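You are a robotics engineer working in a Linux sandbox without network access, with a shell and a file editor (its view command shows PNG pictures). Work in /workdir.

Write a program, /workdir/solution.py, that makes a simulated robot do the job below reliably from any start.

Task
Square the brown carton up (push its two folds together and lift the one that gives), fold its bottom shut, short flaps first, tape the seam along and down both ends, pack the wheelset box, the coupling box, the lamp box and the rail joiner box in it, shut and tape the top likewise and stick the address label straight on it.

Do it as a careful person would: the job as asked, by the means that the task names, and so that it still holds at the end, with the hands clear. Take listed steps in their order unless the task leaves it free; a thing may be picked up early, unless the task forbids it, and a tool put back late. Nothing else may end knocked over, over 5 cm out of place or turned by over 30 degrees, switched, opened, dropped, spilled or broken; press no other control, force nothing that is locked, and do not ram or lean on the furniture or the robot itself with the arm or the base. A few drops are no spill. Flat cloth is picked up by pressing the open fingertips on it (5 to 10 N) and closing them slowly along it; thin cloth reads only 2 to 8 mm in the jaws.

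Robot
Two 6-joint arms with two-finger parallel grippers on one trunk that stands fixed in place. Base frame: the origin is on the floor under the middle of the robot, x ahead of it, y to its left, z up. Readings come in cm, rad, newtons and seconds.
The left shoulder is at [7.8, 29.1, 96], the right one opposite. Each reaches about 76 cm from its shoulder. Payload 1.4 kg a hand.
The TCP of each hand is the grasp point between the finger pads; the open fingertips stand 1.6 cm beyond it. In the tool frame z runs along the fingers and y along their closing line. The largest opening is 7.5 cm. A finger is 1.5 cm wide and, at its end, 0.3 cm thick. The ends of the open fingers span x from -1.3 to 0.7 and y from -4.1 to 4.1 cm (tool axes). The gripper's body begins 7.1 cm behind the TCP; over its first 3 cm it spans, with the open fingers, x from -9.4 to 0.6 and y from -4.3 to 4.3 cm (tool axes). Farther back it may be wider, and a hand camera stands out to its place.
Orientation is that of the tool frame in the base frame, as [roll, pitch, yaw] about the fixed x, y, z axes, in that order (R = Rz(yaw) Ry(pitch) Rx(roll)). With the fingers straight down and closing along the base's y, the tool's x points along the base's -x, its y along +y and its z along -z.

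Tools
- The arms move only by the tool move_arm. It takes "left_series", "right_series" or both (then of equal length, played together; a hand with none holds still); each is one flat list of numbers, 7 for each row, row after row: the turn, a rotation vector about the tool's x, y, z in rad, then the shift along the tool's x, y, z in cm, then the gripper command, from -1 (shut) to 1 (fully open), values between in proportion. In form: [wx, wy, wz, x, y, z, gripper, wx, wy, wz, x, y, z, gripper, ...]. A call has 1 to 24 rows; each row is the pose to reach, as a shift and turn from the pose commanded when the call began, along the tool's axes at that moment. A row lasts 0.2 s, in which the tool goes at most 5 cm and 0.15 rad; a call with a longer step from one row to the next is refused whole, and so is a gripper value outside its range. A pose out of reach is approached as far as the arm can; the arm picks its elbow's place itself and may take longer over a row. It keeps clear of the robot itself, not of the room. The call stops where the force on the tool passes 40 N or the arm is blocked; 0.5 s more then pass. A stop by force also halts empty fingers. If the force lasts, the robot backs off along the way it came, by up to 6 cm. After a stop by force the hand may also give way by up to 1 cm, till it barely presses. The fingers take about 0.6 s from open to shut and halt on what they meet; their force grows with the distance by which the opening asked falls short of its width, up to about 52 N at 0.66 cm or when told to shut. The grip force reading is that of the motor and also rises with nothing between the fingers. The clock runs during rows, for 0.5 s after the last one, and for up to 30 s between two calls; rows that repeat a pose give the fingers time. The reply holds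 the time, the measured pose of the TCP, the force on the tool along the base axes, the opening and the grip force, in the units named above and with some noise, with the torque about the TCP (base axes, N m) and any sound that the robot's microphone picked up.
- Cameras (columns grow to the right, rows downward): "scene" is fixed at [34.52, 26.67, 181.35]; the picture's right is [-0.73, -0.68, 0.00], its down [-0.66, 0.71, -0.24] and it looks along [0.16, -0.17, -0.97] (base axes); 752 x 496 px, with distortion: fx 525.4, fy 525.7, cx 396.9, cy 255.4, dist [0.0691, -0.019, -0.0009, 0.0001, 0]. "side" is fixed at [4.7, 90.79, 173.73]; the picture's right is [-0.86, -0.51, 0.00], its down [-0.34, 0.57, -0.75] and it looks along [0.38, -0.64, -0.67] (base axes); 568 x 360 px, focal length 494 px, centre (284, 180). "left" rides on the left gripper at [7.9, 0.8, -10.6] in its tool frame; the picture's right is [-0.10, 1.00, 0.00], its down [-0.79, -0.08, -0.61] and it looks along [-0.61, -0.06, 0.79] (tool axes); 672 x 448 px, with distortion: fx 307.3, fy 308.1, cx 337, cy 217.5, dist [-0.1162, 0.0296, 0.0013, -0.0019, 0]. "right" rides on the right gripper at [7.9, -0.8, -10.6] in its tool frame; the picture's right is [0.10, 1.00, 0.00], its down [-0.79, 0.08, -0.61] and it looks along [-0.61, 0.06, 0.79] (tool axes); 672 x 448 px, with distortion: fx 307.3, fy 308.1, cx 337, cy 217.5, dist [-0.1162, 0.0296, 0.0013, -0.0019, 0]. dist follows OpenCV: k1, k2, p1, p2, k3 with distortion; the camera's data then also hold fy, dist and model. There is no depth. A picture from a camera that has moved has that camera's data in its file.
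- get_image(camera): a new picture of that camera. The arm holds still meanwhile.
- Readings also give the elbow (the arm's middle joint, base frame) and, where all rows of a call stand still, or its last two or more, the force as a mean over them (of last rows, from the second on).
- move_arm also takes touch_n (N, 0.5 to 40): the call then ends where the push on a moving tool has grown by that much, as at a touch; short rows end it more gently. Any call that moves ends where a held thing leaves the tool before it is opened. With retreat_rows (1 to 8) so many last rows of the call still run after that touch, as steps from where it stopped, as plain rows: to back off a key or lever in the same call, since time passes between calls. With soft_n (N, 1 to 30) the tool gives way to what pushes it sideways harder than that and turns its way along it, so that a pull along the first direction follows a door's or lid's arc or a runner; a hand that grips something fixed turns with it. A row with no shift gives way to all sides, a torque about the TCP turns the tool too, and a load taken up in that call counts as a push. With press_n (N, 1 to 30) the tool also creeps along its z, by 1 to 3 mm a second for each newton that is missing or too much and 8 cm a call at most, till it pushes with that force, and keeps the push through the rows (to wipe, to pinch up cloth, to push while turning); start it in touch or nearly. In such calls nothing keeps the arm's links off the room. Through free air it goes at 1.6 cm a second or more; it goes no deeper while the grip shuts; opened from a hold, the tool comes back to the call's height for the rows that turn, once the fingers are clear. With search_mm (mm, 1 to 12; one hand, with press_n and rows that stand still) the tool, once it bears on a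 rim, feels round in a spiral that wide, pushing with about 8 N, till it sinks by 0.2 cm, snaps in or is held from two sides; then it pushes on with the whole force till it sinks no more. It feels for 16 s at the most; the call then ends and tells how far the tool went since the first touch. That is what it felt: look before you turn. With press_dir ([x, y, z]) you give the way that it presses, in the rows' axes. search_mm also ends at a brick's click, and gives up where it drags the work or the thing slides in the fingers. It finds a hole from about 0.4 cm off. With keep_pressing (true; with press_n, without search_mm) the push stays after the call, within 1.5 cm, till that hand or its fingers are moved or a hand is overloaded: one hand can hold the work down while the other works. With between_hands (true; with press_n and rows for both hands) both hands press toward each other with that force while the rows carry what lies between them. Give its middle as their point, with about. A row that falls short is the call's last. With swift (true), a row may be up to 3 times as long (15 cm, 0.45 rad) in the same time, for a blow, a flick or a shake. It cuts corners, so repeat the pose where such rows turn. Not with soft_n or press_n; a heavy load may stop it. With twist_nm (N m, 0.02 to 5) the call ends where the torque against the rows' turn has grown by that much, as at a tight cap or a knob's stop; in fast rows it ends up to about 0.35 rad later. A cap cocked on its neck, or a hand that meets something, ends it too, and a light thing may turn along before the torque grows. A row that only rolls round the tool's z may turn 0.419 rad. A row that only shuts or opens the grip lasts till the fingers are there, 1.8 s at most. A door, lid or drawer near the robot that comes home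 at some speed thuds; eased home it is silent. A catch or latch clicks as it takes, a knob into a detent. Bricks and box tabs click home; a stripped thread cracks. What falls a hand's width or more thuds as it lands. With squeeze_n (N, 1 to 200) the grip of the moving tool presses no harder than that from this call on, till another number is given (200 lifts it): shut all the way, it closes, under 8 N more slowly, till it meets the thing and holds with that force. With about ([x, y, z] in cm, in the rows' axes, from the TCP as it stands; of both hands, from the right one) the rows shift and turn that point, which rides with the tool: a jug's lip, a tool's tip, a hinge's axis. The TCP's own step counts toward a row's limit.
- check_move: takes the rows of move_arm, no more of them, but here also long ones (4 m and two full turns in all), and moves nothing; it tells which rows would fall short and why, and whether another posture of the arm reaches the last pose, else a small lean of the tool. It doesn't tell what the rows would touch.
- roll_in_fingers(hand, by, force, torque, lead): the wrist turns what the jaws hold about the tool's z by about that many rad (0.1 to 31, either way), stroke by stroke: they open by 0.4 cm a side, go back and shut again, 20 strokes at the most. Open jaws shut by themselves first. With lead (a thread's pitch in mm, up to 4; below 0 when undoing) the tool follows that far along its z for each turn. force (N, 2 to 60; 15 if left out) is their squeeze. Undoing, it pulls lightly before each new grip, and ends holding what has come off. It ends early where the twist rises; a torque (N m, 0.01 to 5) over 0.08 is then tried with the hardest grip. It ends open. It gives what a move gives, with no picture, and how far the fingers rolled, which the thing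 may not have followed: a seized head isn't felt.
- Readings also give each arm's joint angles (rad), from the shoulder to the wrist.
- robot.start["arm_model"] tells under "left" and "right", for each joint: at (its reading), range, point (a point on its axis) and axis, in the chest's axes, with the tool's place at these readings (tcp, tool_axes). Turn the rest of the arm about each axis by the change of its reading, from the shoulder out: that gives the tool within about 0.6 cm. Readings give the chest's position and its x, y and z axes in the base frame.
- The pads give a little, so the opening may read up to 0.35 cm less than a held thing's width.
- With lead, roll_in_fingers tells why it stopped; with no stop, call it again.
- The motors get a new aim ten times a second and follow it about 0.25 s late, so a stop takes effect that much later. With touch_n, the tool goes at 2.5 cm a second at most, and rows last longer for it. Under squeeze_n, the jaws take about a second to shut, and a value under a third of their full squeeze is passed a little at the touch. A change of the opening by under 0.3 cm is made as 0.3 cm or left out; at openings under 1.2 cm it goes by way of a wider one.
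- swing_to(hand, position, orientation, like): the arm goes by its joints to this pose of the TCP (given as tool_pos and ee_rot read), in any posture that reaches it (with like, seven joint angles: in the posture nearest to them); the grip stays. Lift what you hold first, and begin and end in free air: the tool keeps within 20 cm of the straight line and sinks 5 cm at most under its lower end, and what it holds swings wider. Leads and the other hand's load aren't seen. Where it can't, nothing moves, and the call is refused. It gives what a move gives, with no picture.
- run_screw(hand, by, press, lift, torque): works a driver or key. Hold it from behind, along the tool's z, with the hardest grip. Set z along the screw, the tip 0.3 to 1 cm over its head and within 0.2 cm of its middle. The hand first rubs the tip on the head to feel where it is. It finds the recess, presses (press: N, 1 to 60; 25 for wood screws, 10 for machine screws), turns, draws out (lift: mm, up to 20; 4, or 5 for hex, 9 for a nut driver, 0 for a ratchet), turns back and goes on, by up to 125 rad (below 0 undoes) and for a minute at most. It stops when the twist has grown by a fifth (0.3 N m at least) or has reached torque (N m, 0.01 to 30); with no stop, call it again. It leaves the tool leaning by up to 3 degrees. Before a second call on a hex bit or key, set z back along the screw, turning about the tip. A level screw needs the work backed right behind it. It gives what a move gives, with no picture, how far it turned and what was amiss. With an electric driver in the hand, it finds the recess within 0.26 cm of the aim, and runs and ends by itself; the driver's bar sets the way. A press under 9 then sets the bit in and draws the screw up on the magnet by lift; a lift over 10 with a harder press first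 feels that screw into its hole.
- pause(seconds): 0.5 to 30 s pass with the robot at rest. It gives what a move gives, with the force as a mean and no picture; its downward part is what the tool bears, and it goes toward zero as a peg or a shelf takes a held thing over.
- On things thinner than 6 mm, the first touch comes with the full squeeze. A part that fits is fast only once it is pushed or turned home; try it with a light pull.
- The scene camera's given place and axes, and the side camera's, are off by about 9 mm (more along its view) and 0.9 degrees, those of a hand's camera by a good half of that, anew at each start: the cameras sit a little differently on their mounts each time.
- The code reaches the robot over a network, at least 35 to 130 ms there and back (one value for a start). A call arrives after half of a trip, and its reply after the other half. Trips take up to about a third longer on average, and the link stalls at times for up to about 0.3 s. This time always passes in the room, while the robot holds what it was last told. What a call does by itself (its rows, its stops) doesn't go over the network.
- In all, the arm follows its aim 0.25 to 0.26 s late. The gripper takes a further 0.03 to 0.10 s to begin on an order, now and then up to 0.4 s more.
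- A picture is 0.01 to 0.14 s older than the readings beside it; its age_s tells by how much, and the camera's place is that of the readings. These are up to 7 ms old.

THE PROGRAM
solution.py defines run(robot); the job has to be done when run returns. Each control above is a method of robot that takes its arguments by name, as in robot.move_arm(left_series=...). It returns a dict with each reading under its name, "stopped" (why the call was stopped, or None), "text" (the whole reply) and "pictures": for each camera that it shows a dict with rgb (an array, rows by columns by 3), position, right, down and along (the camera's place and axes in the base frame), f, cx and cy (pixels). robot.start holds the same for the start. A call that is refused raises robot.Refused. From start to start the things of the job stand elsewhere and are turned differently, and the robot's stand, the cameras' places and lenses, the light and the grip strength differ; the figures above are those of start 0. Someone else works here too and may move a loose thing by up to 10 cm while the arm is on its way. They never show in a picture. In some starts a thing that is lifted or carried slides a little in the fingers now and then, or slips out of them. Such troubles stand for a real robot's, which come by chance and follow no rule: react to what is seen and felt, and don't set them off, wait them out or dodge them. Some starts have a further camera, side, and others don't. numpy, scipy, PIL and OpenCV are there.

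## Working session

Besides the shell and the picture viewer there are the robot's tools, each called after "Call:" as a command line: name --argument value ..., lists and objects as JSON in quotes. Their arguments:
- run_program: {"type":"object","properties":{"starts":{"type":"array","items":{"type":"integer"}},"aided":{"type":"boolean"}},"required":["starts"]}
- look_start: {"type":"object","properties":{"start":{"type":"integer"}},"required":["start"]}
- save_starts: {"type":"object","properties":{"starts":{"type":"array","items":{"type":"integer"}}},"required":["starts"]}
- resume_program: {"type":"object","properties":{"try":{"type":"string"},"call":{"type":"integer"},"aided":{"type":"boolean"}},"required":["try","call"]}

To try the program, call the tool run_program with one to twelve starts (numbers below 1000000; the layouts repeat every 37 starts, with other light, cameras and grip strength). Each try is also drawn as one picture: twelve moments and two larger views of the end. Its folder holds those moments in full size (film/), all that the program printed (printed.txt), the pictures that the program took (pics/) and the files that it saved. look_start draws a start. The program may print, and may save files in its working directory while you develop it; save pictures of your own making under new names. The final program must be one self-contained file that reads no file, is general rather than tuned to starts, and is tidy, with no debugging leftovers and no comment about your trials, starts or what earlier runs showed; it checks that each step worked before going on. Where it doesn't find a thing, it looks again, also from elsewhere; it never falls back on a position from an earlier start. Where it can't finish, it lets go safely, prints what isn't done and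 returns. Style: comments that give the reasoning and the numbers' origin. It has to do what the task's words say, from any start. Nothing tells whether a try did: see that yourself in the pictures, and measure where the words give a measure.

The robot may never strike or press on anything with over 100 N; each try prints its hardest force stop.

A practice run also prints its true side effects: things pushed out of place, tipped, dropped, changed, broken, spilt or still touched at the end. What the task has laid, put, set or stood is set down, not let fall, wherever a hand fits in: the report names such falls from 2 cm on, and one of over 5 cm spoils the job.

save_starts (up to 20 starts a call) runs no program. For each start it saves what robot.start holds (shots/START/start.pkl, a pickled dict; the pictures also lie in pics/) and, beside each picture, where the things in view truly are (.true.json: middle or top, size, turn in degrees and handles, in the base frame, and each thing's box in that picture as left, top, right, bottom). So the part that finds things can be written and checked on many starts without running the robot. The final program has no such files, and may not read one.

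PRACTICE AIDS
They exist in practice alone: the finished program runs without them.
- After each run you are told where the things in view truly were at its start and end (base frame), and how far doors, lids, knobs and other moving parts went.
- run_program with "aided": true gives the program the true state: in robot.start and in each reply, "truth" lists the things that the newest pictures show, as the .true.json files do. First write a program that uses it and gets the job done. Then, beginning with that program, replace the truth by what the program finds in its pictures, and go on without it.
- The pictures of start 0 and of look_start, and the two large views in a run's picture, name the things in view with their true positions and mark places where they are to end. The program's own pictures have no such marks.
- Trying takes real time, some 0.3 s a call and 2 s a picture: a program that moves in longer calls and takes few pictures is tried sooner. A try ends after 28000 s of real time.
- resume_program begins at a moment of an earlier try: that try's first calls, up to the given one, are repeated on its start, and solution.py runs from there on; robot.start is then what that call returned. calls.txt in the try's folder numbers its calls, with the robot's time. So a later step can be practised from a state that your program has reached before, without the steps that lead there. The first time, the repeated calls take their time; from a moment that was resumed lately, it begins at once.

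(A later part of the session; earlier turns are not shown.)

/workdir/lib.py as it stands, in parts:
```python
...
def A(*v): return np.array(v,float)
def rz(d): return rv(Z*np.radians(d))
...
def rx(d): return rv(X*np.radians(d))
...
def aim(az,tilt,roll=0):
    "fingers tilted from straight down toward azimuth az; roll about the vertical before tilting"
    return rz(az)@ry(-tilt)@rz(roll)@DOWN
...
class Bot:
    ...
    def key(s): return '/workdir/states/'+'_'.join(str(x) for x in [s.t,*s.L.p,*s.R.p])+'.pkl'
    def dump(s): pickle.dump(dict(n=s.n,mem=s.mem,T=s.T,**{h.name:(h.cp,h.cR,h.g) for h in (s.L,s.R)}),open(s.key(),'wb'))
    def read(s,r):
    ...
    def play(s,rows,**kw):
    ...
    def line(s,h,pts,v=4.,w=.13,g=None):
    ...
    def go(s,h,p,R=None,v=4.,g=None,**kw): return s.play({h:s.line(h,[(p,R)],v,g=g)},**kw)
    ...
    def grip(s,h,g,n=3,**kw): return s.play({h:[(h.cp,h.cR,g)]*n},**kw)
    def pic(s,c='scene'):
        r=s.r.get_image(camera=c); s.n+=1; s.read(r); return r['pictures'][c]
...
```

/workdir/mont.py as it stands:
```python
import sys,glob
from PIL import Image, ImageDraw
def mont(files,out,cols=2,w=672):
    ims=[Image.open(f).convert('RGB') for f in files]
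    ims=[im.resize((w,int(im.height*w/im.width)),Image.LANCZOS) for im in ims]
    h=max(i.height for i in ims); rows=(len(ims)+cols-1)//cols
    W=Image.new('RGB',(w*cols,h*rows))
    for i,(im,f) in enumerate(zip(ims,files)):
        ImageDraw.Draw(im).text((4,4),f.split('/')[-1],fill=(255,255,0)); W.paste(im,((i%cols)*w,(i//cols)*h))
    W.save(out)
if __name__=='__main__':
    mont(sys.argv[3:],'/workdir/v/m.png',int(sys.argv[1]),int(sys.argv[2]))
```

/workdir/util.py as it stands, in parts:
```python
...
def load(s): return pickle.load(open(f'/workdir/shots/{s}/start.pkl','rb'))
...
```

Call:
run_program --starts '[20]' --aided true

```text
start 20: the program ran to its end; ended at 22 s after 18 calls; force stops 0; side effects: carton front bottom is still touched; picture: runs/015_start20/film.png
truly, at the start (base frame, cm): brown carton middle [45.2, 13.0, 80.2], turned -92.0 degrees; wheelset box middle [46.0, -22.9, 83.1], turned -3.0 degrees; brown carton inside top [41.2, 13.1, 87.6], turned -92.0 degrees; coupling box middle [45.4, -32.3, 82.6], turned -1.0 degrees; lamp box middle [56.3, -23.4, 82.8], turned -5.0 degrees; rail joiner box middle [55.5, -32.8, 82.7], turned -5.0 degrees; address label middle [67.7, -28.8, 88.9], turned -93.0 degrees; brown carton left bottom flap middle [37.4, 16.5, 80.8], turned to 0.0 degrees (shut 90.0, open 0.0); brown carton front bottom flap middle [36.9, 13.3, 80.2], turned to 0.0 degrees (shut 90.0, open 0.0); brown carton left wall middle [45.3, 16.2, 80.8], turned to 2.0 degrees (shut 90.0, open 0.0); red tape gun middle [51.0, 36.2, 82.9], turned 4.0 degrees; brown carton left top flap middle [53.1, 16.0, 80.8], turned to 0.0 degrees (shut 90.0, open 0.0); brown carton front top flap middle [53.4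, 12.7, 80.2], turned to 0.0 degrees (shut 90.0, open 0.0); brown carton back bottom flap middle [36.4, -1.2, 81.1], turned to 0.0 degrees (shut 90.0, open 0.0); brown carton back wall middle [44.6, -1.5, 81.1], turned to 178.0 degrees (shut 90.0, open 0.0); brown carton right bottom flap middle [36.7, -4.5, 80.4], turned to -0.0 degrees (shut 90.0, open 0.0)
truly, at the end (base frame, cm): brown carton middle [46.0, 13.4, 80.2], turned -93.0 degrees; wheelset box middle [46.0, -22.9, 83.1], turned -3.0 degrees; brown carton inside top [42.0, 13.7, 87.6], turned -93.0 degrees; coupling box middle [45.4, -32.3, 82.6], turned -1.0 degrees; lamp box middle [56.3, -23.4, 82.8], turned -5.0 degrees; rail joiner box middle [55.5, -32.8, 82.7], turned -5.0 degrees; address label middle [67.7, -28.8, 88.9], turned -93.0 degrees; brown carton front bottom flap middle [37.8, 13.9, 80.2], turned to -0.0 degrees (shut 90.0, open 0.0); brown carton left bottom flap middle [38.3, 17.1, 80.8], turned to 0.4 degrees (shut 90.0, open 0.0); brown carton right wall middle [44.9, -4.3, 80.4], turned to 2.0 degrees (shut 90.0, open 0.0); brown carton right bottom flap middle [37.1, -3.8, 80.4], turned to -0.0 degrees (shut 90.0, open 0.0); brown carton back wall middle [45.1, -1.0, 81.1], turned to 178.0 degrees (shut 90.0, open 0.0); brown carton back bottom flap middle [36.9, -0.6, 81.1], turned to 0.0 degrees (shut 90.0, open 0.0); brown carton left wall middle [46.2, 16.7, 80.8], turned to 2.0 degrees (shut 90.0, open 0.0); brown carton right top flap middle [52.8, -4.8, 80.4], turned to -0.0 degrees (shut 90.0, open 0.0); brown carton back top flap middle [53.4, -1.5, 81.1], turned to 0.0 degrees (shut 90.0, open 0.0)
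truly, parts that move: brown carton left bottom flap turns from 90 (shut) to 0 (open) degrees: 0 at the start, 0 to 0.4 on the way, 0.4 at the end; brown carton front bottom flap turns from 90 (shut) to 0 (open) degrees: 0 at the start, 0 to 0 on the way, -0 at the end; brown carton left wall turns from 90 (shut) to 0 (open) degrees: 2 at the start, 2 to 2 on the way, 2 at the end; brown carton left top flap turns from 90 (shut) to 0 (open) degrees: 0 at the start, 0 to 0 on the way, 0 at the end; brown carton front top flap turns from 90 (shut) to 0 (open) degrees: 0 at the start, 0 to 0 on the way, 0 at the end; brown carton back bottom flap turns from 90 (shut) to 0 (open) degrees: 0 at the start, 0 to 0 on the way, 0 at the end; brown carton back wall turns from 90 (shut) to 0 (open) degrees: 178 at the start, 178 to 178 on the way, 178 at the end; brown carton right bottom flap turns from 90 (shut) to 0 (open) degrees: -0 at the start, -0 to -0 on the way, -0 at the end
   stopped stopped in row 6 (left hand): the force on the tool changed by as much as w
[35.87 14.41 80.64]
   stopped stopped in row 6 (right hand): the force on the tool changed by as much as 
[ 42.29 -13.32  80.09]
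9 up F [-1.1 -0.2  0.6] [-0.2 -0.4 -0.8] err [-0.09  0.08 -0.04] [ 0.1   0.04 -0.12] 2.0 [45.4, 12.9, 80.2] -92.0 0
[31.77 14.62 80.39]
10 fwd F [-0.9 -0.3 -0.3] [ 0.3 -0.2 -0.2] err [-0.23  0.2  -0.06] [ 0.11  0.04 -0.11] 2.0 [45.4, 13.0, 80.2] -92.0 0
   stopped stopped in row 5 (left hand): the force on the tool changed by as much as w
12 down F [ 0.5 -0.1 -1.3] [-0.2  0.4  0.2] err [0. 0. 0.] [ 0.11  0.04 -0.12] 2.0 [45.6, 12.9, 80.2] -93.0 0
[34.27 14.61 79.95]
13 press F [-3.   1.   5.5] [ 0.   0.  -0.3] err [ 0.14 -0.01  0.23] [ 0.11  0.04 -0.12] 2.0 [45.9, 12.8, 80.2] -94.0 0
   stopped stopped in row 5 (right hand): the force on the tool changed by as much as 
15 touch F [-1.2  1.   0.6] [ 0.4 -0.3  0.6] err [0.18 0.04 0.29] [0. 0. 0.] 2.0 [45.9, 12.9, 80.2] -94.0 0
16 (0, 0.8) F [-0.7 -0.2  0.6] [ 1.1 -1.2  0.1] err [0.19 0.07 0.3 ] [ 0.   -0.29  0.05] 2.0 [46.0, 13.2, 80.2] -93.0 0
17 (10, 0.8) F [-1.4  0.4  0.2] [ 0.4  0.  -0.8] err [0.19 0.07 0.3 ] [ 0.01 -0.04 -0.14] 2.0 [46.0, 13.4, 80.2] -93.0 0
18 (20, 0.8) F [-0.6 -0.1  0.5] [-1.4  0.6 -1.7] err [0.19 0.07 0.3 ] [ 0.05 -0.08 -0.04] 2.0 [46.0, 13.4, 80.2] -93.0 0
```

```bash
cd /workdir; ls runs/015*/pics; python3 mont.py 2 672 runs/015*/pics/*left.png
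```

```text
000_left.json
000_left.png
000_right.json
000_right.png
000_scene.json
000_scene.png
000_side.json
000_side.png
013_left.json
013_left.png
017_left.json
017_left.png
```

View /workdir/v/m.png

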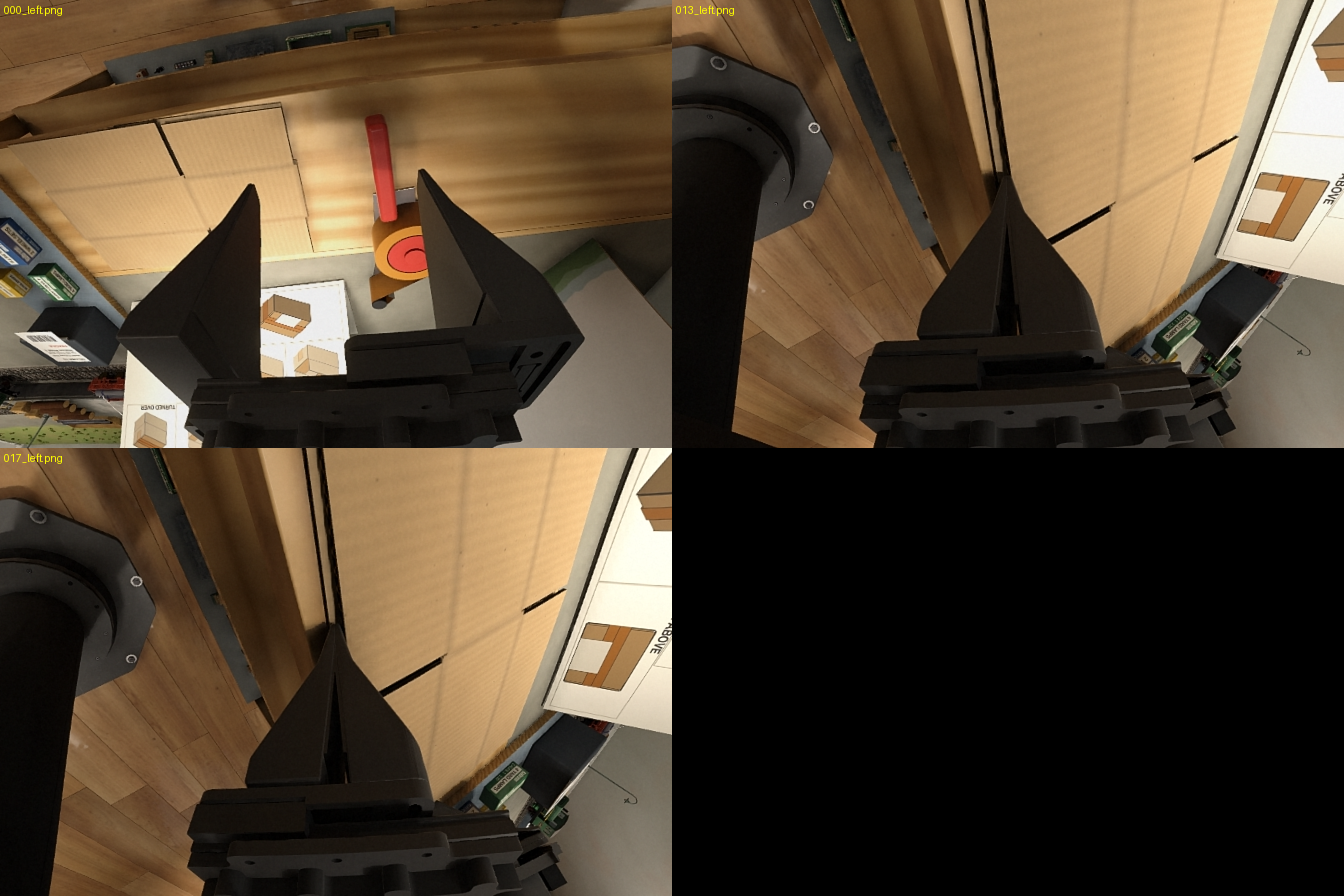

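```bash
cd /workdir; cut -c1-150 runs/015*/calls.txt | head -30; cat > solution.py <<'EOF'
import sys; sys.path.insert(0,'/workdir')
from lib import *
def tcp(tip,R): return np.array(tip)-1.6*R[:,2]
def tip(h): return h.p+1.6*h.Rm[:,2]
def run(robot):
    b=Bot(robot); L,R=b.L,b.R
    b.verbose=False
    def st(tag): print(b.n,tag,'F',L.F,R.F,'err',L.p-L.cp,R.p-R.cp,b.T['left wall']['now'],b.T['brown carton']['centre'],b.T['brown carton']['yaw'],b.T['brown carton']['tilt'])
    c=A(*b.T['brown carton']['centre']); c[2]=80
    Q=rz(b.T['brown carton']['yaw']+90); e=Q@Y; d=Q@X
    b.grip(L,-1,8,press_n=10,press_dir=list(L.cR.T@-Z),keep_pressing=True); st('press'); print(b.last['text'][-300:]); print(tip(L))
    b.go(R,R.cp+e*5,v=.4,touch_n=3); st('touch')
    rt=tip(R)
    def pose(phi,sq=0):
        f=np.radians(phi); k=np.clip((phi-30)/60,0,1)
        Rr=rx(-10*k)@Q@rx(15)@aim(0,15+15*k,0)
        b.play({R:b.line(R,[(tcp(rt+14.5*(e*(1-np.cos(f))+Z*np.sin(f))+e*sq-Z*k*.7,Rr),Rr)],1)})
        st((phi,sq))
    pose(0,.8); pose(10,.8); pose(20,.8)
    if b.T['left wall']['now']<5: return
    pose(30,.8); b.pic('side')
    pose(30,-1.5);pose(20,-1.5);pose(10,-1.5)
    b.pic('side')
EOF
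```

```text
1 3.3 s move_arm
2 4.4 s move_arm
3 6.3 s move_arm
4 7.1 s move_arm
5 8.1 s move_arm
6 9.8 s move_arm
7 10.7 s move_arm
8 11.7 s move_arm
9 12.5 s move_arm
10 14.5 s move_arm
11 14.6 s get_image
12 16.2 s move_arm
13 17.0 s move_arm
14 17.1 s get_image
15 18.8 s move_arm
16 19.6 s move_arm
17 20.9 s move_arm
18 22.1 s move_arm
```

Call:
resume_program --try "015_start20" --call 12 --aided true

```text
start 20: the program crashed; ended at 16 s after 0 calls; force stops 0; side effects: none; picture: runs/016_start20/film.png
truly, at the start (base frame, cm): brown carton middle [45.2, 13.0, 80.2], turned -92.0 degrees; wheelset box middle [46.0, -22.9, 83.1], turned -3.0 degrees; brown carton inside top [41.2, 13.1, 87.6], turned -92.0 degrees; coupling box middle [45.4, -32.3, 82.6], turned -1.0 degrees; lamp box middle [56.3, -23.4, 82.8], turned -5.0 degrees; rail joiner box middle [55.5, -32.8, 82.7], turned -5.0 degrees; address label middle [67.7, -28.8, 88.9], turned -93.0 degrees; brown carton left bottom flap middle [37.4, 16.5, 80.8], turned to 0.0 degrees (shut 90.0, open 0.0); brown carton front bottom flap middle [36.9, 13.3, 80.2], turned to 0.0 degrees (shut 90.0, open 0.0); brown carton left wall middle [45.3, 16.2, 80.8], turned to 2.0 degrees (shut 90.0, open 0.0); red tape gun middle [51.0, 36.2, 82.9], turned 4.0 degrees; brown carton left top flap middle [53.1, 16.0, 80.8], turned to 0.0 degrees (shut 90.0, open 0.0); brown carton front top flap middle [53.4, 12.7, 80.2], turned to 0.0 degrees (shut 90.0, open 0.0); brown carton back bottom flap middle [36.4, -1.2, 81.1], turned to 0.0 degrees (shut 90.0, open 0.0); brown carton back wall middle [44.6, -1.5, 81.1], turned to 178.0 degrees (shut 90.0, open 0.0); brown carton right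 bottom flap middle [36.7, -4.5, 80.4], turned to -0.0 degrees (shut 90.0, open 0.0)
truly, at the end (base frame, cm): brown carton middle [45.6, 12.9, 80.2], turned -93.0 degrees; wheelset box middle [46.0, -22.9, 83.1], turned -3.0 degrees; brown carton inside top [41.7, 13.1, 87.6], turned -93.0 degrees; coupling box middle [45.4, -32.3, 82.6], turned -1.0 degrees; lamp box middle [56.3, -23.4, 82.8], turned -5.0 degrees; rail joiner box middle [55.5, -32.8, 82.7], turned -5.0 degrees; address label middle [67.7, -28.8, 88.9], turned -93.0 degrees; brown carton front bottom flap middle [37.4, 13.4, 80.2], turned to -0.0 degrees (shut 90.0, open 0.0); brown carton left bottom flap middle [37.9, 16.6, 80.8], turned to 0.4 degrees (shut 90.0, open 0.0); brown carton right wall middle [44.7, -4.8, 80.4], turned to 2.0 degrees (shut 90.0, open 0.0); brown carton right bottom flap middle [36.8, -4.4, 80.4], turned to -0.0 degrees (shut 90.0, open 0.0); brown carton back wall middle [44.9, -1.5, 81.1], turned to 178.0 degrees (shut 90.0, open 0.0); brown carton left wall middle [45.8, 16.2, 80.8], turned to 2.0 degrees (shut 90.0, open 0.0); brown carton back bottom flap middle [36.6, -1.1, 81.1], turned to 0.0 degrees (shut 90.0, open 0.0); brown carton back top flap middle [53.1, -2.0, 81.1], turned to 0.0 degrees (shut 90.0, open 0.0); brown carton left top flap middle [53.7, 15.8, 80.8], turned to 0.0 degrees (shut 90.0, open 0.0)
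truly, parts that move: brown carton left bottom flap turns from 90 (shut) to 0 (open) degrees: 0 at the start, 0 to 0.4 on the way, 0.4 at the end; brown carton front bottom flap turns from 90 (shut) to 0 (open) degrees: 0 at the start, 0 to 0 on the way, -0 at the end; brown carton left wall turns from 90 (shut) to 0 (open) degrees: 2 at the start, 2 to 2 on the way, 2 at the end; brown carton left top flap turns from 90 (shut) to 0 (open) degrees: 0 at the start, 0 to 0 on the way, 0 at the end; brown carton front top flap turns from 90 (shut) to 0 (open) degrees: 0 at the start, 0 to 0 on the way, 0 at the end; brown carton back bottom flap turns from 90 (shut) to 0 (open) degrees: 0 at the start, 0 to 0 on the way, 0 at the end; brown carton back wall turns from 90 (shut) to 0 (open) degrees: 178 at the start, 178 to 178 on the way, 178 at the end; brown carton right bottom flap turns from 90 (shut) to 0 (open) degrees: -0 at the start, -0 to -0 on the way, -0 at the end
Traceback (most recent call last):
  File "solution.py", line 6, in run
    b=Bot(robot); L,R=b.L,b.R
  File "/workdir/lib.py", line 28, in __init__
    d=pickle.load(open(s.key(),'rb')); s.n=d['n']; s.mem=d['mem']; s.T={**d['T'],**s.T}
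                  ~~~~^^^^^^^^^^^^^^
FileNotFoundError: [Errno 2] No such file or directory: '/workdir/states/16.2_33.48_14.64_81.34_41.99_-13.68_81.7.pkl'
```

```bash
cd /workdir; ls states | grep '^16\.'; python3 - <<'EOF'
s=open('lib.py').read()
s=s.replace("d=pickle.load(open(s.key(),'rb'));","d=pickle.load(open(s.near(),'rb'));")
s=s.replace("    def dump(s):","""    def near(s):
        v=np.r_[s.t*.2,s.L.p,s.R.p]
        def dist(f):
            a=np.array([float(x) for x in f[:-4].split('_')]); a[0]*=.2
            return np.linalg.norm(a-v)-1e-9*(os.path.getmtime('/workdir/states/'+f)-1.79e9)
        f=min(os.listdir('/workdir/states'),key=dist)
        if dist(f)>.3: print('STATE FAR',dist(f))
        return '/workdir/states/'+f
    def dump(s):""")
open('lib.py','w').write(s)
EOF
```

```text
16.2_33.46_14.63_81.33_41.98_-13.66_81.71.pkl
16.8_33.2_12.07_81.18_41.79_-11.51_81.63.pkl
16.9_45.57_25.14_81.54_43.58_-10.77_85.41.pkl
```

Call:
resume_program --try "015_start20" --call 12 --aided true

```text
start 20: the program ran to its end; ended at 29 s after 11 calls; force stops 0; side effects: carton front bottom is still touched; picture: runs/017_start20/film.png
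truly, at the start (base frame, cm): brown carton middle [45.2, 13.0, 80.2], turned -92.0 degrees; wheelset box middle [46.0, -22.9, 83.1], turned -3.0 degrees; brown carton inside top [41.2, 13.1, 87.6], turned -92.0 degrees; coupling box middle [45.4, -32.3, 82.6], turned -1.0 degrees; lamp box middle [56.3, -23.4, 82.8], turned -5.0 degrees; rail joiner box middle [55.5, -32.8, 82.7], turned -5.0 degrees; address label middle [67.7, -28.8, 88.9], turned -93.0 degrees; brown carton left bottom flap middle [37.4, 16.5, 80.8], turned to 0.0 degrees (shut 90.0, open 0.0); brown carton front bottom flap middle [36.9, 13.3, 80.2], turned to 0.0 degrees (shut 90.0, open 0.0); brown carton left wall middle [45.3, 16.2, 80.8], turned to 2.0 degrees (shut 90.0, open 0.0); red tape gun middle [51.0, 36.2, 82.9], turned 4.0 degrees; brown carton left top flap middle [53.1, 16.0, 80.8], turned to 0.0 degrees (shut 90.0, open 0.0); brown carton front top flap middle [53.4, 12.7, 80.2], turned to 0.0 degrees (shut 90.0, open 0.0); brown carton back bottom flap middle [36.4, -1.2, 81.1], turned to 0.0 degrees (shut 90.0, open 0.0); brown carton back wall middle [44.6, -1.5, 81.1], turned to 178.0 degrees (shut 90.0, open 0.0); brown carton right bottom flap middle [36.7, -4.5, 80.4], turned to -0.0 degrees (shut 90.0, open 0.0)
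truly, at the end (base frame, cm): brown carton middle [46.4, 13.0, 80.2], turned -93.0 degrees; wheelset box middle [46.0, -22.9, 83.1], turned -3.0 degrees; brown carton inside top [42.4, 13.2, 87.6], turned -93.0 degrees; coupling box middle [45.4, -32.3, 82.6], turned -1.0 degrees; lamp box middle [56.3, -23.4, 82.8], turned -5.0 degrees; rail joiner box middle [55.5, -32.8, 82.7], turned -5.0 degrees; address label middle [67.7, -28.8, 88.9], turned -93.0 degrees; brown carton front bottom flap middle [38.2, 13.4, 80.2], turned to -0.1 degrees (shut 90.0, open 0.0); brown carton left bottom flap middle [38.7, 16.7, 81.0], turned to 0.4 degrees (shut 90.0, open 0.0); brown carton right wall middle [45.4, -4.8, 80.6], turned to 3.5 degrees (shut 90.0, open 0.0); brown carton right bottom flap middle [37.5, -4.3, 80.6], turned to -0.0 degrees (shut 90.0, open 0.0); brown carton left wall middle [46.6, 16.2, 81.0], turned to 3.5 degrees (shut 90.0, open 0.0); brown carton back wall middle [45.6, -1.5, 81.5], turned to 176.5 degrees (shut 90.0, open 0.0); brown carton back bottom flap middle [37.3, -1.0, 81.4], turned to 0.0 degrees (shut 90.0, open 0.0); brown carton back top flap middle [53.8, -2.0, 81.4], turned to 0.0 degrees (shut 90.0, open 0.0); brown carton left top flap middle [54.4, 15.8, 81.0], turned to 0.0 degrees (shut 90.0, open 0.0)
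truly, parts that move: brown carton left bottom flap turns from 90 (shut) to 0 (open) degrees: 0 at the start, 0 to 0.4 on the way, 0.4 at the end; brown carton front bottom flap turns from 90 (shut) to 0 (open) degrees: 0 at the start, -0.1 to 0 on the way, -0.1 at the end; brown carton left wall turns from 90 (shut) to 0 (open) degrees: 2 at the start, 2 to 27.6 on the way, 3.5 at the end; brown carton left top flap turns from 90 (shut) to 0 (open) degrees: 0 at the start, 0 to 0 on the way, 0 at the end; brown carton front top flap turns from 90 (shut) to 0 (open) degrees: 0 at the start, 0 to 0 on the way, 0 at the end; brown carton back bottom flap turns from 90 (shut) to 0 (open) degrees: 0 at the start, 0 to 0 on the way, 0 at the end; brown carton back wall turns from 90 (shut) to 0 (open) degrees: 178 at the start, 152.4 to 178 on the way, 176.5 at the end; brown carton right bottom flap turns from 90 (shut) to 0 (open) degrees: -0 at the start, -0 to -0 on the way, -0 at the end
13 press F [-3.8  0.   9.4] [-0.4 -0.2  0.9] err [ 0.51 -0.01 -0.22] [ 0.12  0.02 -0.13] 2.0 [46.2, 12.8, 80.2] -94.0 0
0
right_grasp_force: 40.4
right_joint angles: [0.321, 0.487, 0.0, 1.915, 0.405, 1.426, 0.412]
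right_elbow: [19.59, -25.52, 119.31]
left joints allow a turn about the tool's z of: [1.047, -3.142]
chest position: [-0.03, 0.0, 96.0]
chest axes: [[1.0, 0.0, 0.0002], [0.0, 1.0, 0.0], [-0.0002, 0.0, 1.0]]
[34.82 14.62 79.76]
   stopped stopped in row 5 (right hand): the force on the tool changed by as much as 
14 touch F [-5.1  1.2 10.2] [ 1.9  0.5 -1.1] err [ 0.52 -0.01 -0.24] [0. 0. 0.] 2.0 [46.2, 12.8, 80.2] -94.0 0
15 (0, 0.8) F [-5.2 -0.1 12.5] [-1.  -3.2  1.6] err [ 0.55  0.01 -0.25] [-0.1  -0.52 -0.09] 2.0 [46.2, 12.8, 80.2] -94.0 0
16 (10, 0.8) F [-3.9 -0.4  9.5] [ 1.  -1.5 -1.6] err [ 0.57  0.03 -0.23] [-0.02 -0.49 -0.29] 10.7 [46.3, 12.8, 80.2] -94.0 0
17 (20, 0.8) F [-4.4  0.6 11.4] [ 0.2 -2.7 -2.5] err [ 0.61  0.03 -0.25] [-0.08 -0.75 -0.51] 16.9 [46.3, 12.9, 80.9] -93.0 4
18 (30, 0.8) F [-4.9 -0.6 15.1] [ 0.9 -2.6 -1.8] err [ 0.65  0.04 -0.28] [-0.07 -0.8  -0.37] 27.6 [46.4, 13.0, 80.8] -93.0 3
20 (30, -1.5) F [-5.7  0.6 13.6] [ 1.2  1.  -0.1] err [ 0.68  0.04 -0.28] [-0.   -0.1  -0.02] 3.5 [46.4, 13.0, 80.2] -93.0 0
21 (20, -1.5) F [-4.9 -0.1 11.7] [ 1.8 -0.2 -0.1] err [ 0.69  0.04 -0.26] [-0.06  0.07  0.05] 3.5 [46.4, 13.0, 80.2] -93.0 0
22 (10, -1.5) F [-4.7 -0.3 10.6] [-1.   0.2 -0.1] err [ 0.69  0.04 -0.26] [-0.    0.11  0.1 ] 3.5 [46.4, 13.0, 80.2] -93.0 0
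```

```bash
cd /workdir; python3 - <<'EOF'
s=open('solution.py').read()
i=s.index("    pose(30,.8); b.pic")
s=s[:i]+"""    pose(30,.8); pose(40,.8); pose(50,.8)
    for top in (70,90,110,130):
        for a in range(top-10,top+1,10): pose(a,.8)
        b.pic('side')
        pose(top-10,0); pose(top-20,0);pose(top-30,0); pose(top-20,0)
    pose(90,0);pose(80,-1);pose(70,-2)
    b.pic('side')
"""
s=s.replace("print(b.last['text'][-300:]); ","").replace("'err',L.p-L.cp,R.p-R.cp,","'err',R.p-R.cp,")
open('solution.py','w').write(s)
EOF
```

```text
(no output)
```

Call:
resume_program --try "015_start20" --call 12 --aided true

```text
start 20: the program ran to its end; ended at 60 s after 40 calls; force stops 0; side effects: carton right is still touched; carton front bottom is still touched; picture: runs/018_start20/film.png
truly, at the start (base frame, cm): brown carton middle [45.2, 13.0, 80.2], turned -92.0 degrees; wheelset box middle [46.0, -22.9, 83.1], turned -3.0 degrees; brown carton inside top [41.2, 13.1, 87.6], turned -92.0 degrees; coupling box middle [45.4, -32.3, 82.6], turned -1.0 degrees; lamp box middle [56.3, -23.4, 82.8], turned -5.0 degrees; rail joiner box middle [55.5, -32.8, 82.7], turned -5.0 degrees; address label middle [67.7, -28.8, 88.9], turned -93.0 degrees; brown carton left bottom flap middle [37.4, 16.5, 80.8], turned to 0.0 degrees (shut 90.0, open 0.0); brown carton front bottom flap middle [36.9, 13.3, 80.2], turned to 0.0 degrees (shut 90.0, open 0.0); brown carton left wall middle [45.3, 16.2, 80.8], turned to 2.0 degrees (shut 90.0, open 0.0); red tape gun middle [51.0, 36.2, 82.9], turned 4.0 degrees; brown carton left top flap middle [53.1, 16.0, 80.8], turned to 0.0 degrees (shut 90.0, open 0.0); brown carton front top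 flap middle [53.4, 12.7, 80.2], turned to 0.0 degrees (shut 90.0, open 0.0); brown carton back bottom flap middle [36.4, -1.2, 81.1], turned to 0.0 degrees (shut 90.0, open 0.0); brown carton back wall middle [44.6, -1.5, 81.1], turned to 178.0 degrees (shut 90.0, open 0.0); brown carton right bottom flap middle [36.7, -4.5, 80.4], turned to -0.0 degrees (shut 90.0, open 0.0)
truly, at the end (base frame, cm): brown carton middle [46.6, 13.3, 80.3], turned -92.0 degrees; wheelset box middle [46.0, -22.9, 83.1], turned -3.0 degrees; brown carton inside top [42.5, 13.5, 87.6], turned -92.0 degrees; coupling box middle [45.4, -32.3, 82.6], turned -1.0 degrees; lamp box middle [56.3, -23.4, 82.8], turned -5.0 degrees; rail joiner box middle [55.5, -32.8, 82.7], turned -5.0 degrees; address label middle [67.7, -28.8, 88.9], turned -93.0 degrees; brown carton front bottom flap middle [38.4, 13.6, 80.2], turned to 1.6 degrees (shut 90.0, open 0.0); brown carton left bottom flap middle [38.8, 20.0, 86.3], turned to 0.4 degrees (shut 90.0, open 0.0); brown carton right wall middle [45.9, -1.6, 86.3], turned to 54.2 degrees (shut 90.0, open 0.0); brown carton right bottom flap middle [38.1, -1.3, 86.0], turned to -0.0 degrees (shut 90.0, open 0.0); brown carton back wall middle [46.0, 4.9, 92.4], turned to 125.8 degrees (shut 90.0, open 0.0); brown carton back bottom flap middle [37.7, 5.2, 92.2], turned to 0.0 degrees (shut 90.0, open 0.0); brown carton right top flap middle [53.8, -1.8, 86.5], turned to -0.0 degrees (shut 90.0, open 0.0); brown carton left wall middle [46.7, 19.7, 86.5], turned to 54.2 degrees (shut 90.0, open 0.0); brown carton back top flap middle [54.2, 4.6, 92.7], turned to 0.0 degrees (shut 90.0, open 0.0)
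truly, parts that move: brown carton left bottom flap turns from 90 (shut) to 0 (open) degrees: 0 at the start, 0 to 0.4 on the way, 0.4 at the end; brown carton front bottom flap turns from 90 (shut) to 0 (open) degrees: 0 at the start, -0.1 to 2.1 on the way, 1.6 at the end; brown carton left wall turns from 90 (shut) to 0 (open) degrees: 2 at the start, 2 to 94.9 on the way, 54.2 at the end; brown carton left top flap turns from 90 (shut) to 0 (open) degrees: 0 at the start, 0 to 0 on the way, 0 at the end; brown carton front top flap turns from 90 (shut) to 0 (open) degrees: 0 at the start, 0 to 0.1 on the way, 0.1 at the end; brown carton back bottom flap turns from 90 (shut) to 0 (open) degrees: 0 at the start, 0 to 0 on the way, 0 at the end; brown carton back wall turns from 90 (shut) to 0 (open) degrees: 178 at the start, 85.1 to 178 on the way, 125.8 at the end; brown carton right bottom flap turns from 90 (shut) to 0 (open) degrees: -0 at the start, -0 to -0 on the way, -0 at the end
y 0.9 cm and 0.0']
36 (110, 0.8) F [-3.6 -0.3 10.8] [-1.4 -0.5 12.3] err [0. 0. 0.] 94.9 [46.5, 13.1, 80.3] -93.0 1
   !! ['right hand out of reach, approached as far as the arm can: row 1 (row 1: the arm would meet the other arm; short by 0.8 cm and 0.0']
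38 (100, 0) F [-3.  -0.1 10.8] [-1.6 -0.6 12.7] err [0. 0. 0.] 94.9 [46.5, 13.1, 80.3] -93.0 1
   !! ['the left forearm leant on something, up to 6 N']
39 (90, 0) F [-3.9 -0.6 12.9] [ 0.4 -1.5 17.1] err [0.29 0.65 0.67] 92.7 [46.5, 13.1, 80.3] -93.0 1
   !! ['the left forearm leant on something, up to 4 N']
40 (80, 0) F [-6.7 -0.1 15.1] [-3.1 -3.1 15.1] err [ 0.23 -0.07  0.44] 79.1 [46.5, 13.1, 80.3] -93.0 1
41 (90, 0) F [-0.9  0.3  6.6] [-4.5 -2.6 15.5] err [ 0.24 -0.28  0.57] 88.5 [46.5, 13.1, 80.3] -93.0 1
   !! ['right hand out of reach, approached as far as the arm can: row 1 (row 1: the arm would meet the other arm; short by 0.7 cm and 0.0']
42 (120, 0.8) F [-3.  -0.5 10.6] [-4.8 -4.3 17.2] err [0. 0. 0.] 89.8 [46.5, 13.1, 80.3] -93.0 1
   !! ['right hand out of reach, approached as far as the arm can: row 1 (row 1: the arm would meet the other arm; short by 0.9 cm and 0.0']
43 (130, 0.8) F [-3.9  1.5 11.3] [-4.9 -3.2 16.8] err [0. 0. 0.] 90.0 [46.5, 13.1, 80.3] -93.0 1
   !! ['right hand out of reach, approached as far as the arm can: row 1 (row 1: the arm would meet the other arm; short by 0.9 cm and 0.0']
45 (120, 0) F [-2.9  0.  11.9] [-4.  -3.4 17. ] err [0. 0. 0.] 90.0 [46.5, 13.1, 80.3] -93.0 1
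   !! ['right hand out of reach, approached as far as the arm can: row 1 (row 1: the arm would meet the other arm; short by 0.8 cm and 0.0']
46 (110, 0) F [-3.3  0.1 11.6] [-3.7 -2.3 16.5] err [0. 0. 0.] 90.0 [46.5, 13.1, 80.3] -93.0 1
   !! ['right hand out of reach, approached as far as the arm can: row 1 (row 1: the arm would meet the other arm; short by 0.9 cm and 0.0']
47 (100, 0) F [-3.8  1.  10.9] [-4.3 -3.4 17.2] err [0. 0. 0.] 90.0 [46.5, 13.1, 80.3] -93.0 1
   !! ['right hand out of reach, approached as far as the arm can: row 1 (row 1: the arm would meet the other arm; short by 0.9 cm and 0.0']
48 (110, 0) F [-3.1 -0.1 12. ] [-2.9 -3.9 17.4] err [0. 0. 0.] 90.0 [46.5, 13.1, 80.3] -93.0 1
49 (90, 0) F [-2.9  0.1  9.4] [-4.5 -2.4 20.7] err [0.35 0.61 0.52] 92.7 [46.5, 13.1, 80.3] -93.0 1
50 (80, -1) F [-3.6  0.5  9.4] [-3.2 -4.3 17.8] err [ 0.17 -0.16  0.05] 73.7 [46.5, 13.1, 80.3] -93.0 1
51 (70, -2) F [-4.2  0.6 12.1] [-0.8 -2.9  2.1] err [-0.16 -0.98 -1.27] 54.2 [46.5, 13.1, 80.3] -93.0 1
```

```bash
cd /workdir; grep -v '!!' runs/018*/printed.txt | cut -c1-140 | head -24; ls runs/018*/pics | grep png; python3 mont.py 2 640 $(ls runs/018*/pics/*side.png | tail -4)
```

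```text
13 press F [-3.8  0.   9.4] [-0.4 -0.2  0.9] err [ 0.12  0.02 -0.13] 2.0 [46.2, 12.8, 80.2] -94.0 0
[34.82 14.62 79.76]
   stopped stopped in row 5 (right hand): the force on the tool changed by as much as 
14 touch F [-5.1  1.1 10.1] [ 0.3 -0.1 -0.5] err [0. 0. 0.] 2.0 [46.2, 12.8, 80.2] -94.0 0
15 (0, 0.8) F [-3.2  0.1  9.8] [-2.5 -3.3 -0.1] err [-0.11 -0.58 -0.17] 2.0 [46.2, 12.8, 80.2] -94.0 0
16 (10, 0.8) F [-5.9 -0.6 12.8] [ 0.1 -1.3 -1.2] err [ 0.05 -0.53 -0.3 ] 11.1 [46.3, 12.9, 80.2] -94.0 0
17 (20, 0.8) F [-5.2  0.7 11.9] [ 1.6 -3.6 -2.5] err [-0.13 -0.76 -0.55] 16.7 [46.3, 12.9, 81.1] -93.0 5
18 (30, 0.8) F [-3.7  0.3  9.9] [ 0.3 -2.1 -2. ] err [-0.11 -0.86 -0.44] 27.9 [46.3, 12.9, 80.8] -93.0 3
19 (40, 0.8) F [-3.6 -0.1 10.6] [-0.9 -2.  -2.4] err [ 0.05 -0.93 -0.33] 38.3 [46.4, 13.0, 80.7] -93.0 3
20 (50, 0.8) F [-4.7 -1.5 11.7] [ 0.9 -2.6 -1.9] err [ 0.1  -0.86 -0.23] 49.2 [46.5, 13.1, 80.4] -93.0 2
21 (60, 0.8) F [-4.5 -1.1 10.7] [ 1.9 -2.8  0.7] err [ 0.11 -0.75  0.06] 60.1 [46.5, 13.1, 80.3] -93.0 2
22 (70, 0.8) F [-4.6 -1.3 10.2] [-1.9 -4.2  1.1] err [ 0.26 -0.76  0.08] 70.3 [46.5, 13.1, 80.3] -93.0 1
24 (60, 0) F [-4.9 -0.6 11.8] [ 1.3 -0.1 -0.8] err [-0.   -0.37 -0.21] 58.6 [46.5, 13.1, 80.3] -93.0 1
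25 (50, 0) F [-3.  -0.5 10.3] [ 0.3  0.5 -0.1] err [-0.01 -0.26 -0.15] 48.7 [46.5, 13.1, 80.3] -93.0 1
26 (40, 0) F [-3.7 -0.8 10.6] [ 0.1 -0.4  0.4] err [-0.09 -0.14 -0.  ] 38.0 [46.5, 13.1, 80.3] -93.0 1
27 (50, 0) F [-2.8 -0.8  9.5] [-0.1 -0.6 -1. ] err [-0.14 -0.43 -0.19] 45.9 [46.5, 13.1, 80.3] -93.0 1
28 (80, 0.8) F [-2.4  0.5 10.9] [-3.1 -6.   7.9] err [ 0.   -1.04  0.47] 77.1 [46.5, 13.1, 80.3] -93.0 1
29 (90, 0.8) F [-2.7 -1.4 10.3] [-4.6 -2.5  9.1] err [ 0.18 -0.37  0.78] 91.4 [46.5, 13.1, 80.3] -93.0 1
31 (80, 0) F [-3.5  1.2 10.4] [-1.7 -1.3  9.3] err [ 0.2  -0.45  0.5 ] 77.4 [46.5, 13.1, 80.3] -93.0 1
32 (70, 0) F [-4.   0.3 12. ] [ 1.2 -1.8  4.6] err [ 0.07 -1.06 -0.05] 63.5 [46.5, 13.1, 80.3] -93.0 1
33 (60, 0) F [-3.9  0.3 11.4] [ 1.6 -0.9  2.6] err [ 0.06 -0.67 -0.23] 54.6 [46.5, 13.1, 80.3] -93.0 1
34 (70, 0) F [-3.2 -0.1 10.8] [-2.9 -4.2  1.5] err [ 0.1  -0.86  0.05] 64.4 [46.5, 13.1, 80.3] -93.0 1
35 (100, 0.8) F [-4.  -0.6 13.3] [ 0.4 -1.4 13.3] err [0. 0. 0.] 94.9 [46.5, 13.1, 80.3] -93.0 1
36 (110, 0.8) F [-3.6 -0.3 10.8] [-1.4 -0.5 12.3] err [0. 0. 0.] 94.9 [46.5, 13.1, 80.3] -93.0 1
029_side.png
038_side.png
046_side.png
054_side.png
064_side.png
```

View /workdir/v/m.png

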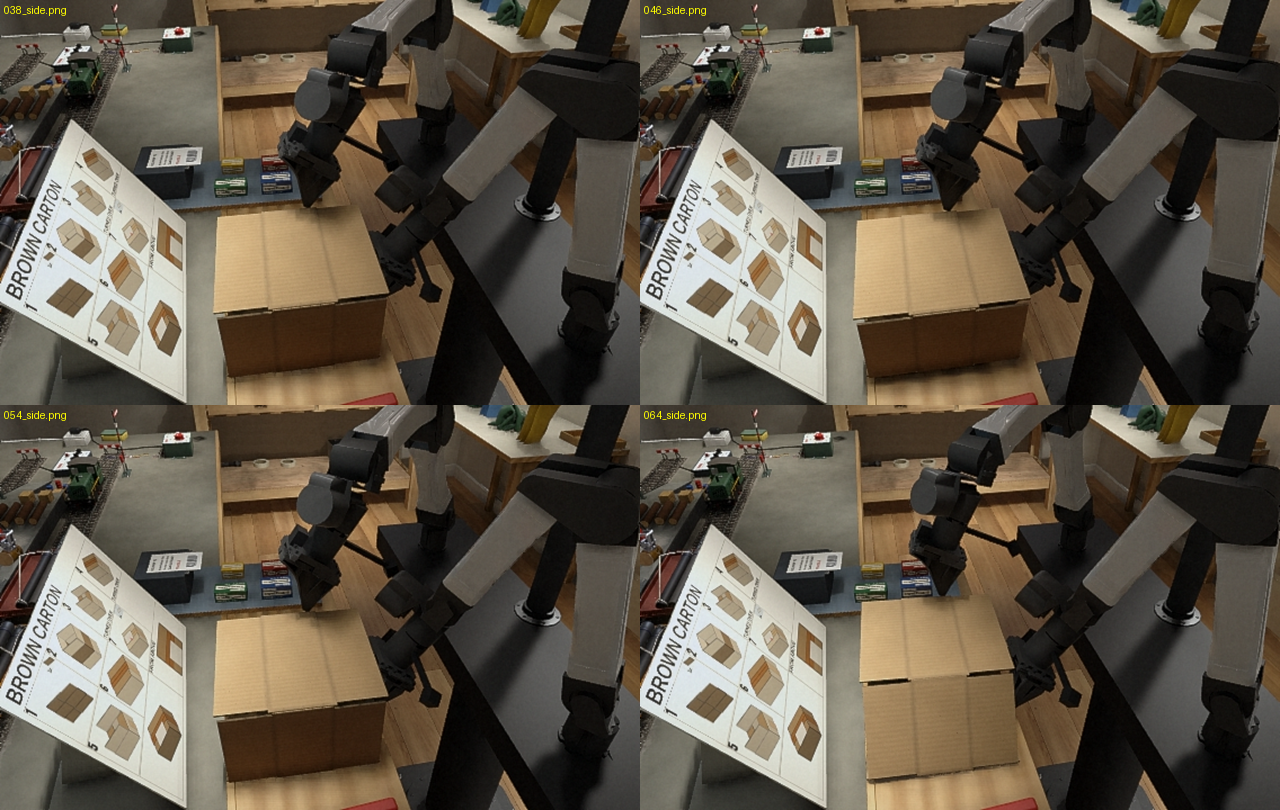

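```bash
cd /workdir; cat > solution.py <<'EOF'
import sys; sys.path.insert(0,'/workdir')
from lib import *
def tcp(tip,R): return np.array(tip)-1.6*R[:,2]
def tip(h): return h.p+1.6*h.Rm[:,2]
def run(robot):
    b=Bot(robot); L,R=b.L,b.R
    b.verbose=False
    def st(tag): print(b.n,tag,'F',R.F,b.T['left wall']['now'],b.T['brown carton']['centre'],b.T['brown carton']['tilt'])
    c=A(*b.T['brown carton']['centre']); c[2]=80
    Q=rz(b.T['brown carton']['yaw']+90); e=Q@Y; d=Q@X
    H=c-10.5*e-1*d+Z*.35
    Rr=Q@aim(70,45,-70)
    def P(phi):
        f=np.radians(phi); u=-e*np.cos(f)+Z*np.sin(f); n=-e*np.sin(f)-Z*np.cos(f)
        return tcp(H+13*u+n*.9,Rr)
    b.go(R,P(50),Rr,1); st('turned')
    cur=50
    def to(phi):
        nonlocal cur
        b.play({R:b.line(R,[(P(a),Rr) for a in np.linspace(cur,phi,int(abs(phi-cur)/5)+2)[1:]],2)}); cur=phi; st(phi)
    for top,lo in ((90,35),(110,50),(130,60),(150,70)):
        to(top); b.pic('side'); to(lo+20); to(lo+10); to(lo)
    b.pic('side')
EOF
```

```text
(no output)
```

Call:
resume_program --try "018_start20" --call 21 --aided true

```text
start 20: the program ran to its end; ended at 64 s after 22 calls; force stops 0; side effects: carton front bottom is still touched; picture: runs/019_start20/film.png
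truly, at the start (base frame, cm): brown carton middle [45.2, 13.0, 80.2], turned -92.0 degrees; wheelset box middle [46.0, -22.9, 83.1], turned -3.0 degrees; brown carton inside top [41.2, 13.1, 87.6], turned -92.0 degrees; coupling box middle [45.4, -32.3, 82.6], turned -1.0 degrees; lamp box middle [56.3, -23.4, 82.8], turned -5.0 degrees; rail joiner box middle [55.5, -32.8, 82.7], turned -5.0 degrees; address label middle [67.7, -28.8, 88.9], turned -93.0 degrees; brown carton left bottom flap middle [37.4, 16.5, 80.8], turned to 0.0 degrees (shut 90.0, open 0.0); brown carton front bottom flap middle [36.9, 13.3, 80.2], turned to 0.0 degrees (shut 90.0, open 0.0); brown carton left wall middle [45.3, 16.2, 80.8], turned to 2.0 degrees (shut 90.0, open 0.0); red tape gun middle [51.0, 36.2, 82.9], turned 4.0 degrees; brown carton left top flap middle [53.1, 16.0, 80.8], turned to 0.0 degrees (shut 90.0, open 0.0); brown carton front top flap middle [53.4, 12.7, 80.2], turned to 0.0 degrees (shut 90.0, open 0.0); brown carton back bottom flap middle [36.4, -1.2, 81.1], turned to 0.0 degrees (shut 90.0, open 0.0); brown carton back wall middle [44.6, -1.5, 81.1], turned to 178.0 degrees (shut 90.0, open 0.0); brown carton right bottom flap middle [36.7, -4.5, 80.4], turned to -0.0 degrees (shut 90.0, open 0.0)
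truly, at the end (base frame, cm): wheelset box middle [46.0, -22.9, 83.1], turned -3.0 degrees; brown carton inside top [43.0, 13.6, 87.6], turned -91.0 degrees; coupling box middle [45.4, -32.3, 82.6], turned -1.0 degrees; lamp box middle [56.3, -23.4, 82.8], turned -5.0 degrees; rail joiner box middle [55.5, -32.8, 82.7], turned -5.0 degrees; address label middle [67.7, -28.8, 88.9], turned -93.0 degrees; brown carton front bottom flap middle [38.7, 13.6, 80.2], turned to -0.1 degrees (shut 90.0, open 0.0); brown carton right wall middle [46.8, 1.5, 87.5], turned to 79.3 degrees (shut 90.0, open 0.0); brown carton right bottom flap middle [38.9, 1.6, 87.4], turned to -0.0 degrees (shut 90.0, open 0.0); brown carton left bottom flap middle [39.2, 22.9, 87.5], turned to 0.4 degrees (shut 90.0, open 0.0); brown carton right top flap middle [54.6, 1.4, 87.4], turned to -0.0 degrees (shut 90.0, open 0.0); brown carton back bottom flap middle [38.6, 11.0, 94.8], turned to 0.0 degrees (shut 90.0, open 0.0); brown carton back wall middle [46.9, 10.9, 94.8], turned to 100.7 degrees (shut 90.0, open 0.0); brown carton left wall middle [47.0, 22.9, 87.5], turned to 79.3 degrees (shut 90.0, open 0.0); brown carton back top flap middle [55.1, 10.8, 94.8], turned to 0.0 degrees (shut 90.0, open 0.0); brown carton front top flap middle [55.2, 13.4, 80.2], turned to 0.0 degrees (shut 90.0, open 0.0)
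truly, parts that move: brown carton left bottom flap turns from 90 (shut) to 0 (open) degrees: 0 at the start, 0 to 0.4 on the way, 0.4 at the end; brown carton front bottom flap turns from 90 (shut) to 0 (open) degrees: 0 at the start, -0.1 to 2.1 on the way, -0.1 at the end; brown carton left wall turns from 90 (shut) to 0 (open) degrees: 2 at the start, 2 to 133.7 on the way, 79.3 at the end; brown carton left top flap turns from 90 (shut) to 0 (open) degrees: 0 at the start, 0 to 0 on the way, 0 at the end; brown carton front top flap turns from 90 (shut) to 0 (open) degrees: 0 at the start, 0 to 0 on the way, 0 at the end; brown carton back bottom flap turns from 90 (shut) to 0 (open) degrees: 0 at the start, 0 to 0 on the way, 0 at the end; brown carton back wall turns from 90 (shut) to 0 (open) degrees: 178 at the start, 46.3 to 178 on the way, 100.7 at the end; brown carton right bottom flap turns from 90 (shut) to 0 (open) degrees: -0 at the start, -0 to -0 on the way, -0 at the end
22 turned F [ 0.1 -0.4  0.2] 47.8 [46.7, 13.3, 80.2] 0
23 90 F [-1.8 -1.7 -0.6] 85.3 [46.9, 13.5, 80.2] 0
25 55 F [2.  1.1 0.4] 52.3 [46.9, 13.5, 80.2] 0
26 45 F [0.3 0.9 0.5] 44.2 [46.9, 13.5, 80.2] 0
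27 35 F [-0.1  0.4  0.5] 35.4 [46.9, 13.5, 80.2] 0
28 110 F [-0.5 -2.5  1.1] 105.8 [46.9, 13.5, 80.2] 0
30 70 F [-0.3 -1.   0. ] 66.9 [46.9, 13.5, 80.2] 0
31 60 F [ 0.7  1.  -0.9] 57.2 [46.9, 13.5, 80.2] 0
32 50 F [1.9 0.2 0. ] 48.2 [46.9, 13.5, 80.2] 0
33 130 F [-3.  -2.9 -0.3] 126.4 [46.9, 13.5, 80.2] 0
35 80 F [ 2.   1.3 -0.6] 77.1 [46.9, 13.5, 80.2] 0
36 70 F [0.5 0.  0.7] 67.2 [46.9, 13.5, 80.2] 0
37 60 F [1.  1.  0.5] 65.4 [46.9, 13.5, 80.2] 0
   !! ['right hand out of reach, approached as far as the arm can: row 17 (row 17: the arm would meet the other arm; short by 0.6 cm and 0']
38 150 F [-0.6 -1.6  2.5] 133.7 [46.9, 13.5, 80.2] 0
   !! ['right hand out of reach, approached as far as the arm can: row 1 (row 1: the arm would meet the other arm; short by 1.0 cm and 0.0']
40 90 F [-0.6 -1.1  2. ] 133.7 [46.9, 13.5, 80.2] 0
41 80 F [ 2.1  0.7 -0.3] 79.6 [46.9, 13.5, 80.2] 0
42 70 F [1.1 1.  0.3] 79.3 [46.9, 13.5, 80.2] 0
```

```bash
cd /workdir
for r in runs/00[3-8]*; do echo $r $(ls $r/pics | grep png | tr '\n' ' '); done
```

```text
runs/003_start32 000_left.png 000_right.png 000_scene.png 000_side.png 002_left.png 004_left.png 006_left.png 009_left.png 011_left.png 015_left.png 019_right.png 021_right.png 023_right.png 025_scene.png
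runs/004_start31 000_left.png 000_right.png 000_scene.png 000_side.png 002_left.png 003_right.png 004_scene.png 010_left.png 011_right.png 012_side.png
runs/005_start31 000_left.png 000_right.png 000_scene.png 000_side.png 003_right.png 006_right.png 009_right.png 011_right.png
runs/006_start31 000_left.png 000_right.png 000_scene.png 000_side.png 009_side.png 016_side.png 020_side.png 023_side.png 024_scene.png
runs/007_start31 000_left.png 000_right.png 000_scene.png 000_side.png 012_right.png 013_left.png
runs/008_start31ls: cannot access 'runs/008_start31/pics': No such file or directory
```

```bash
cd /workdir; python3 mont.py 2 672 runs/003*/pics/{002,009,011,015}_left.png
```

```text
(no output)
```

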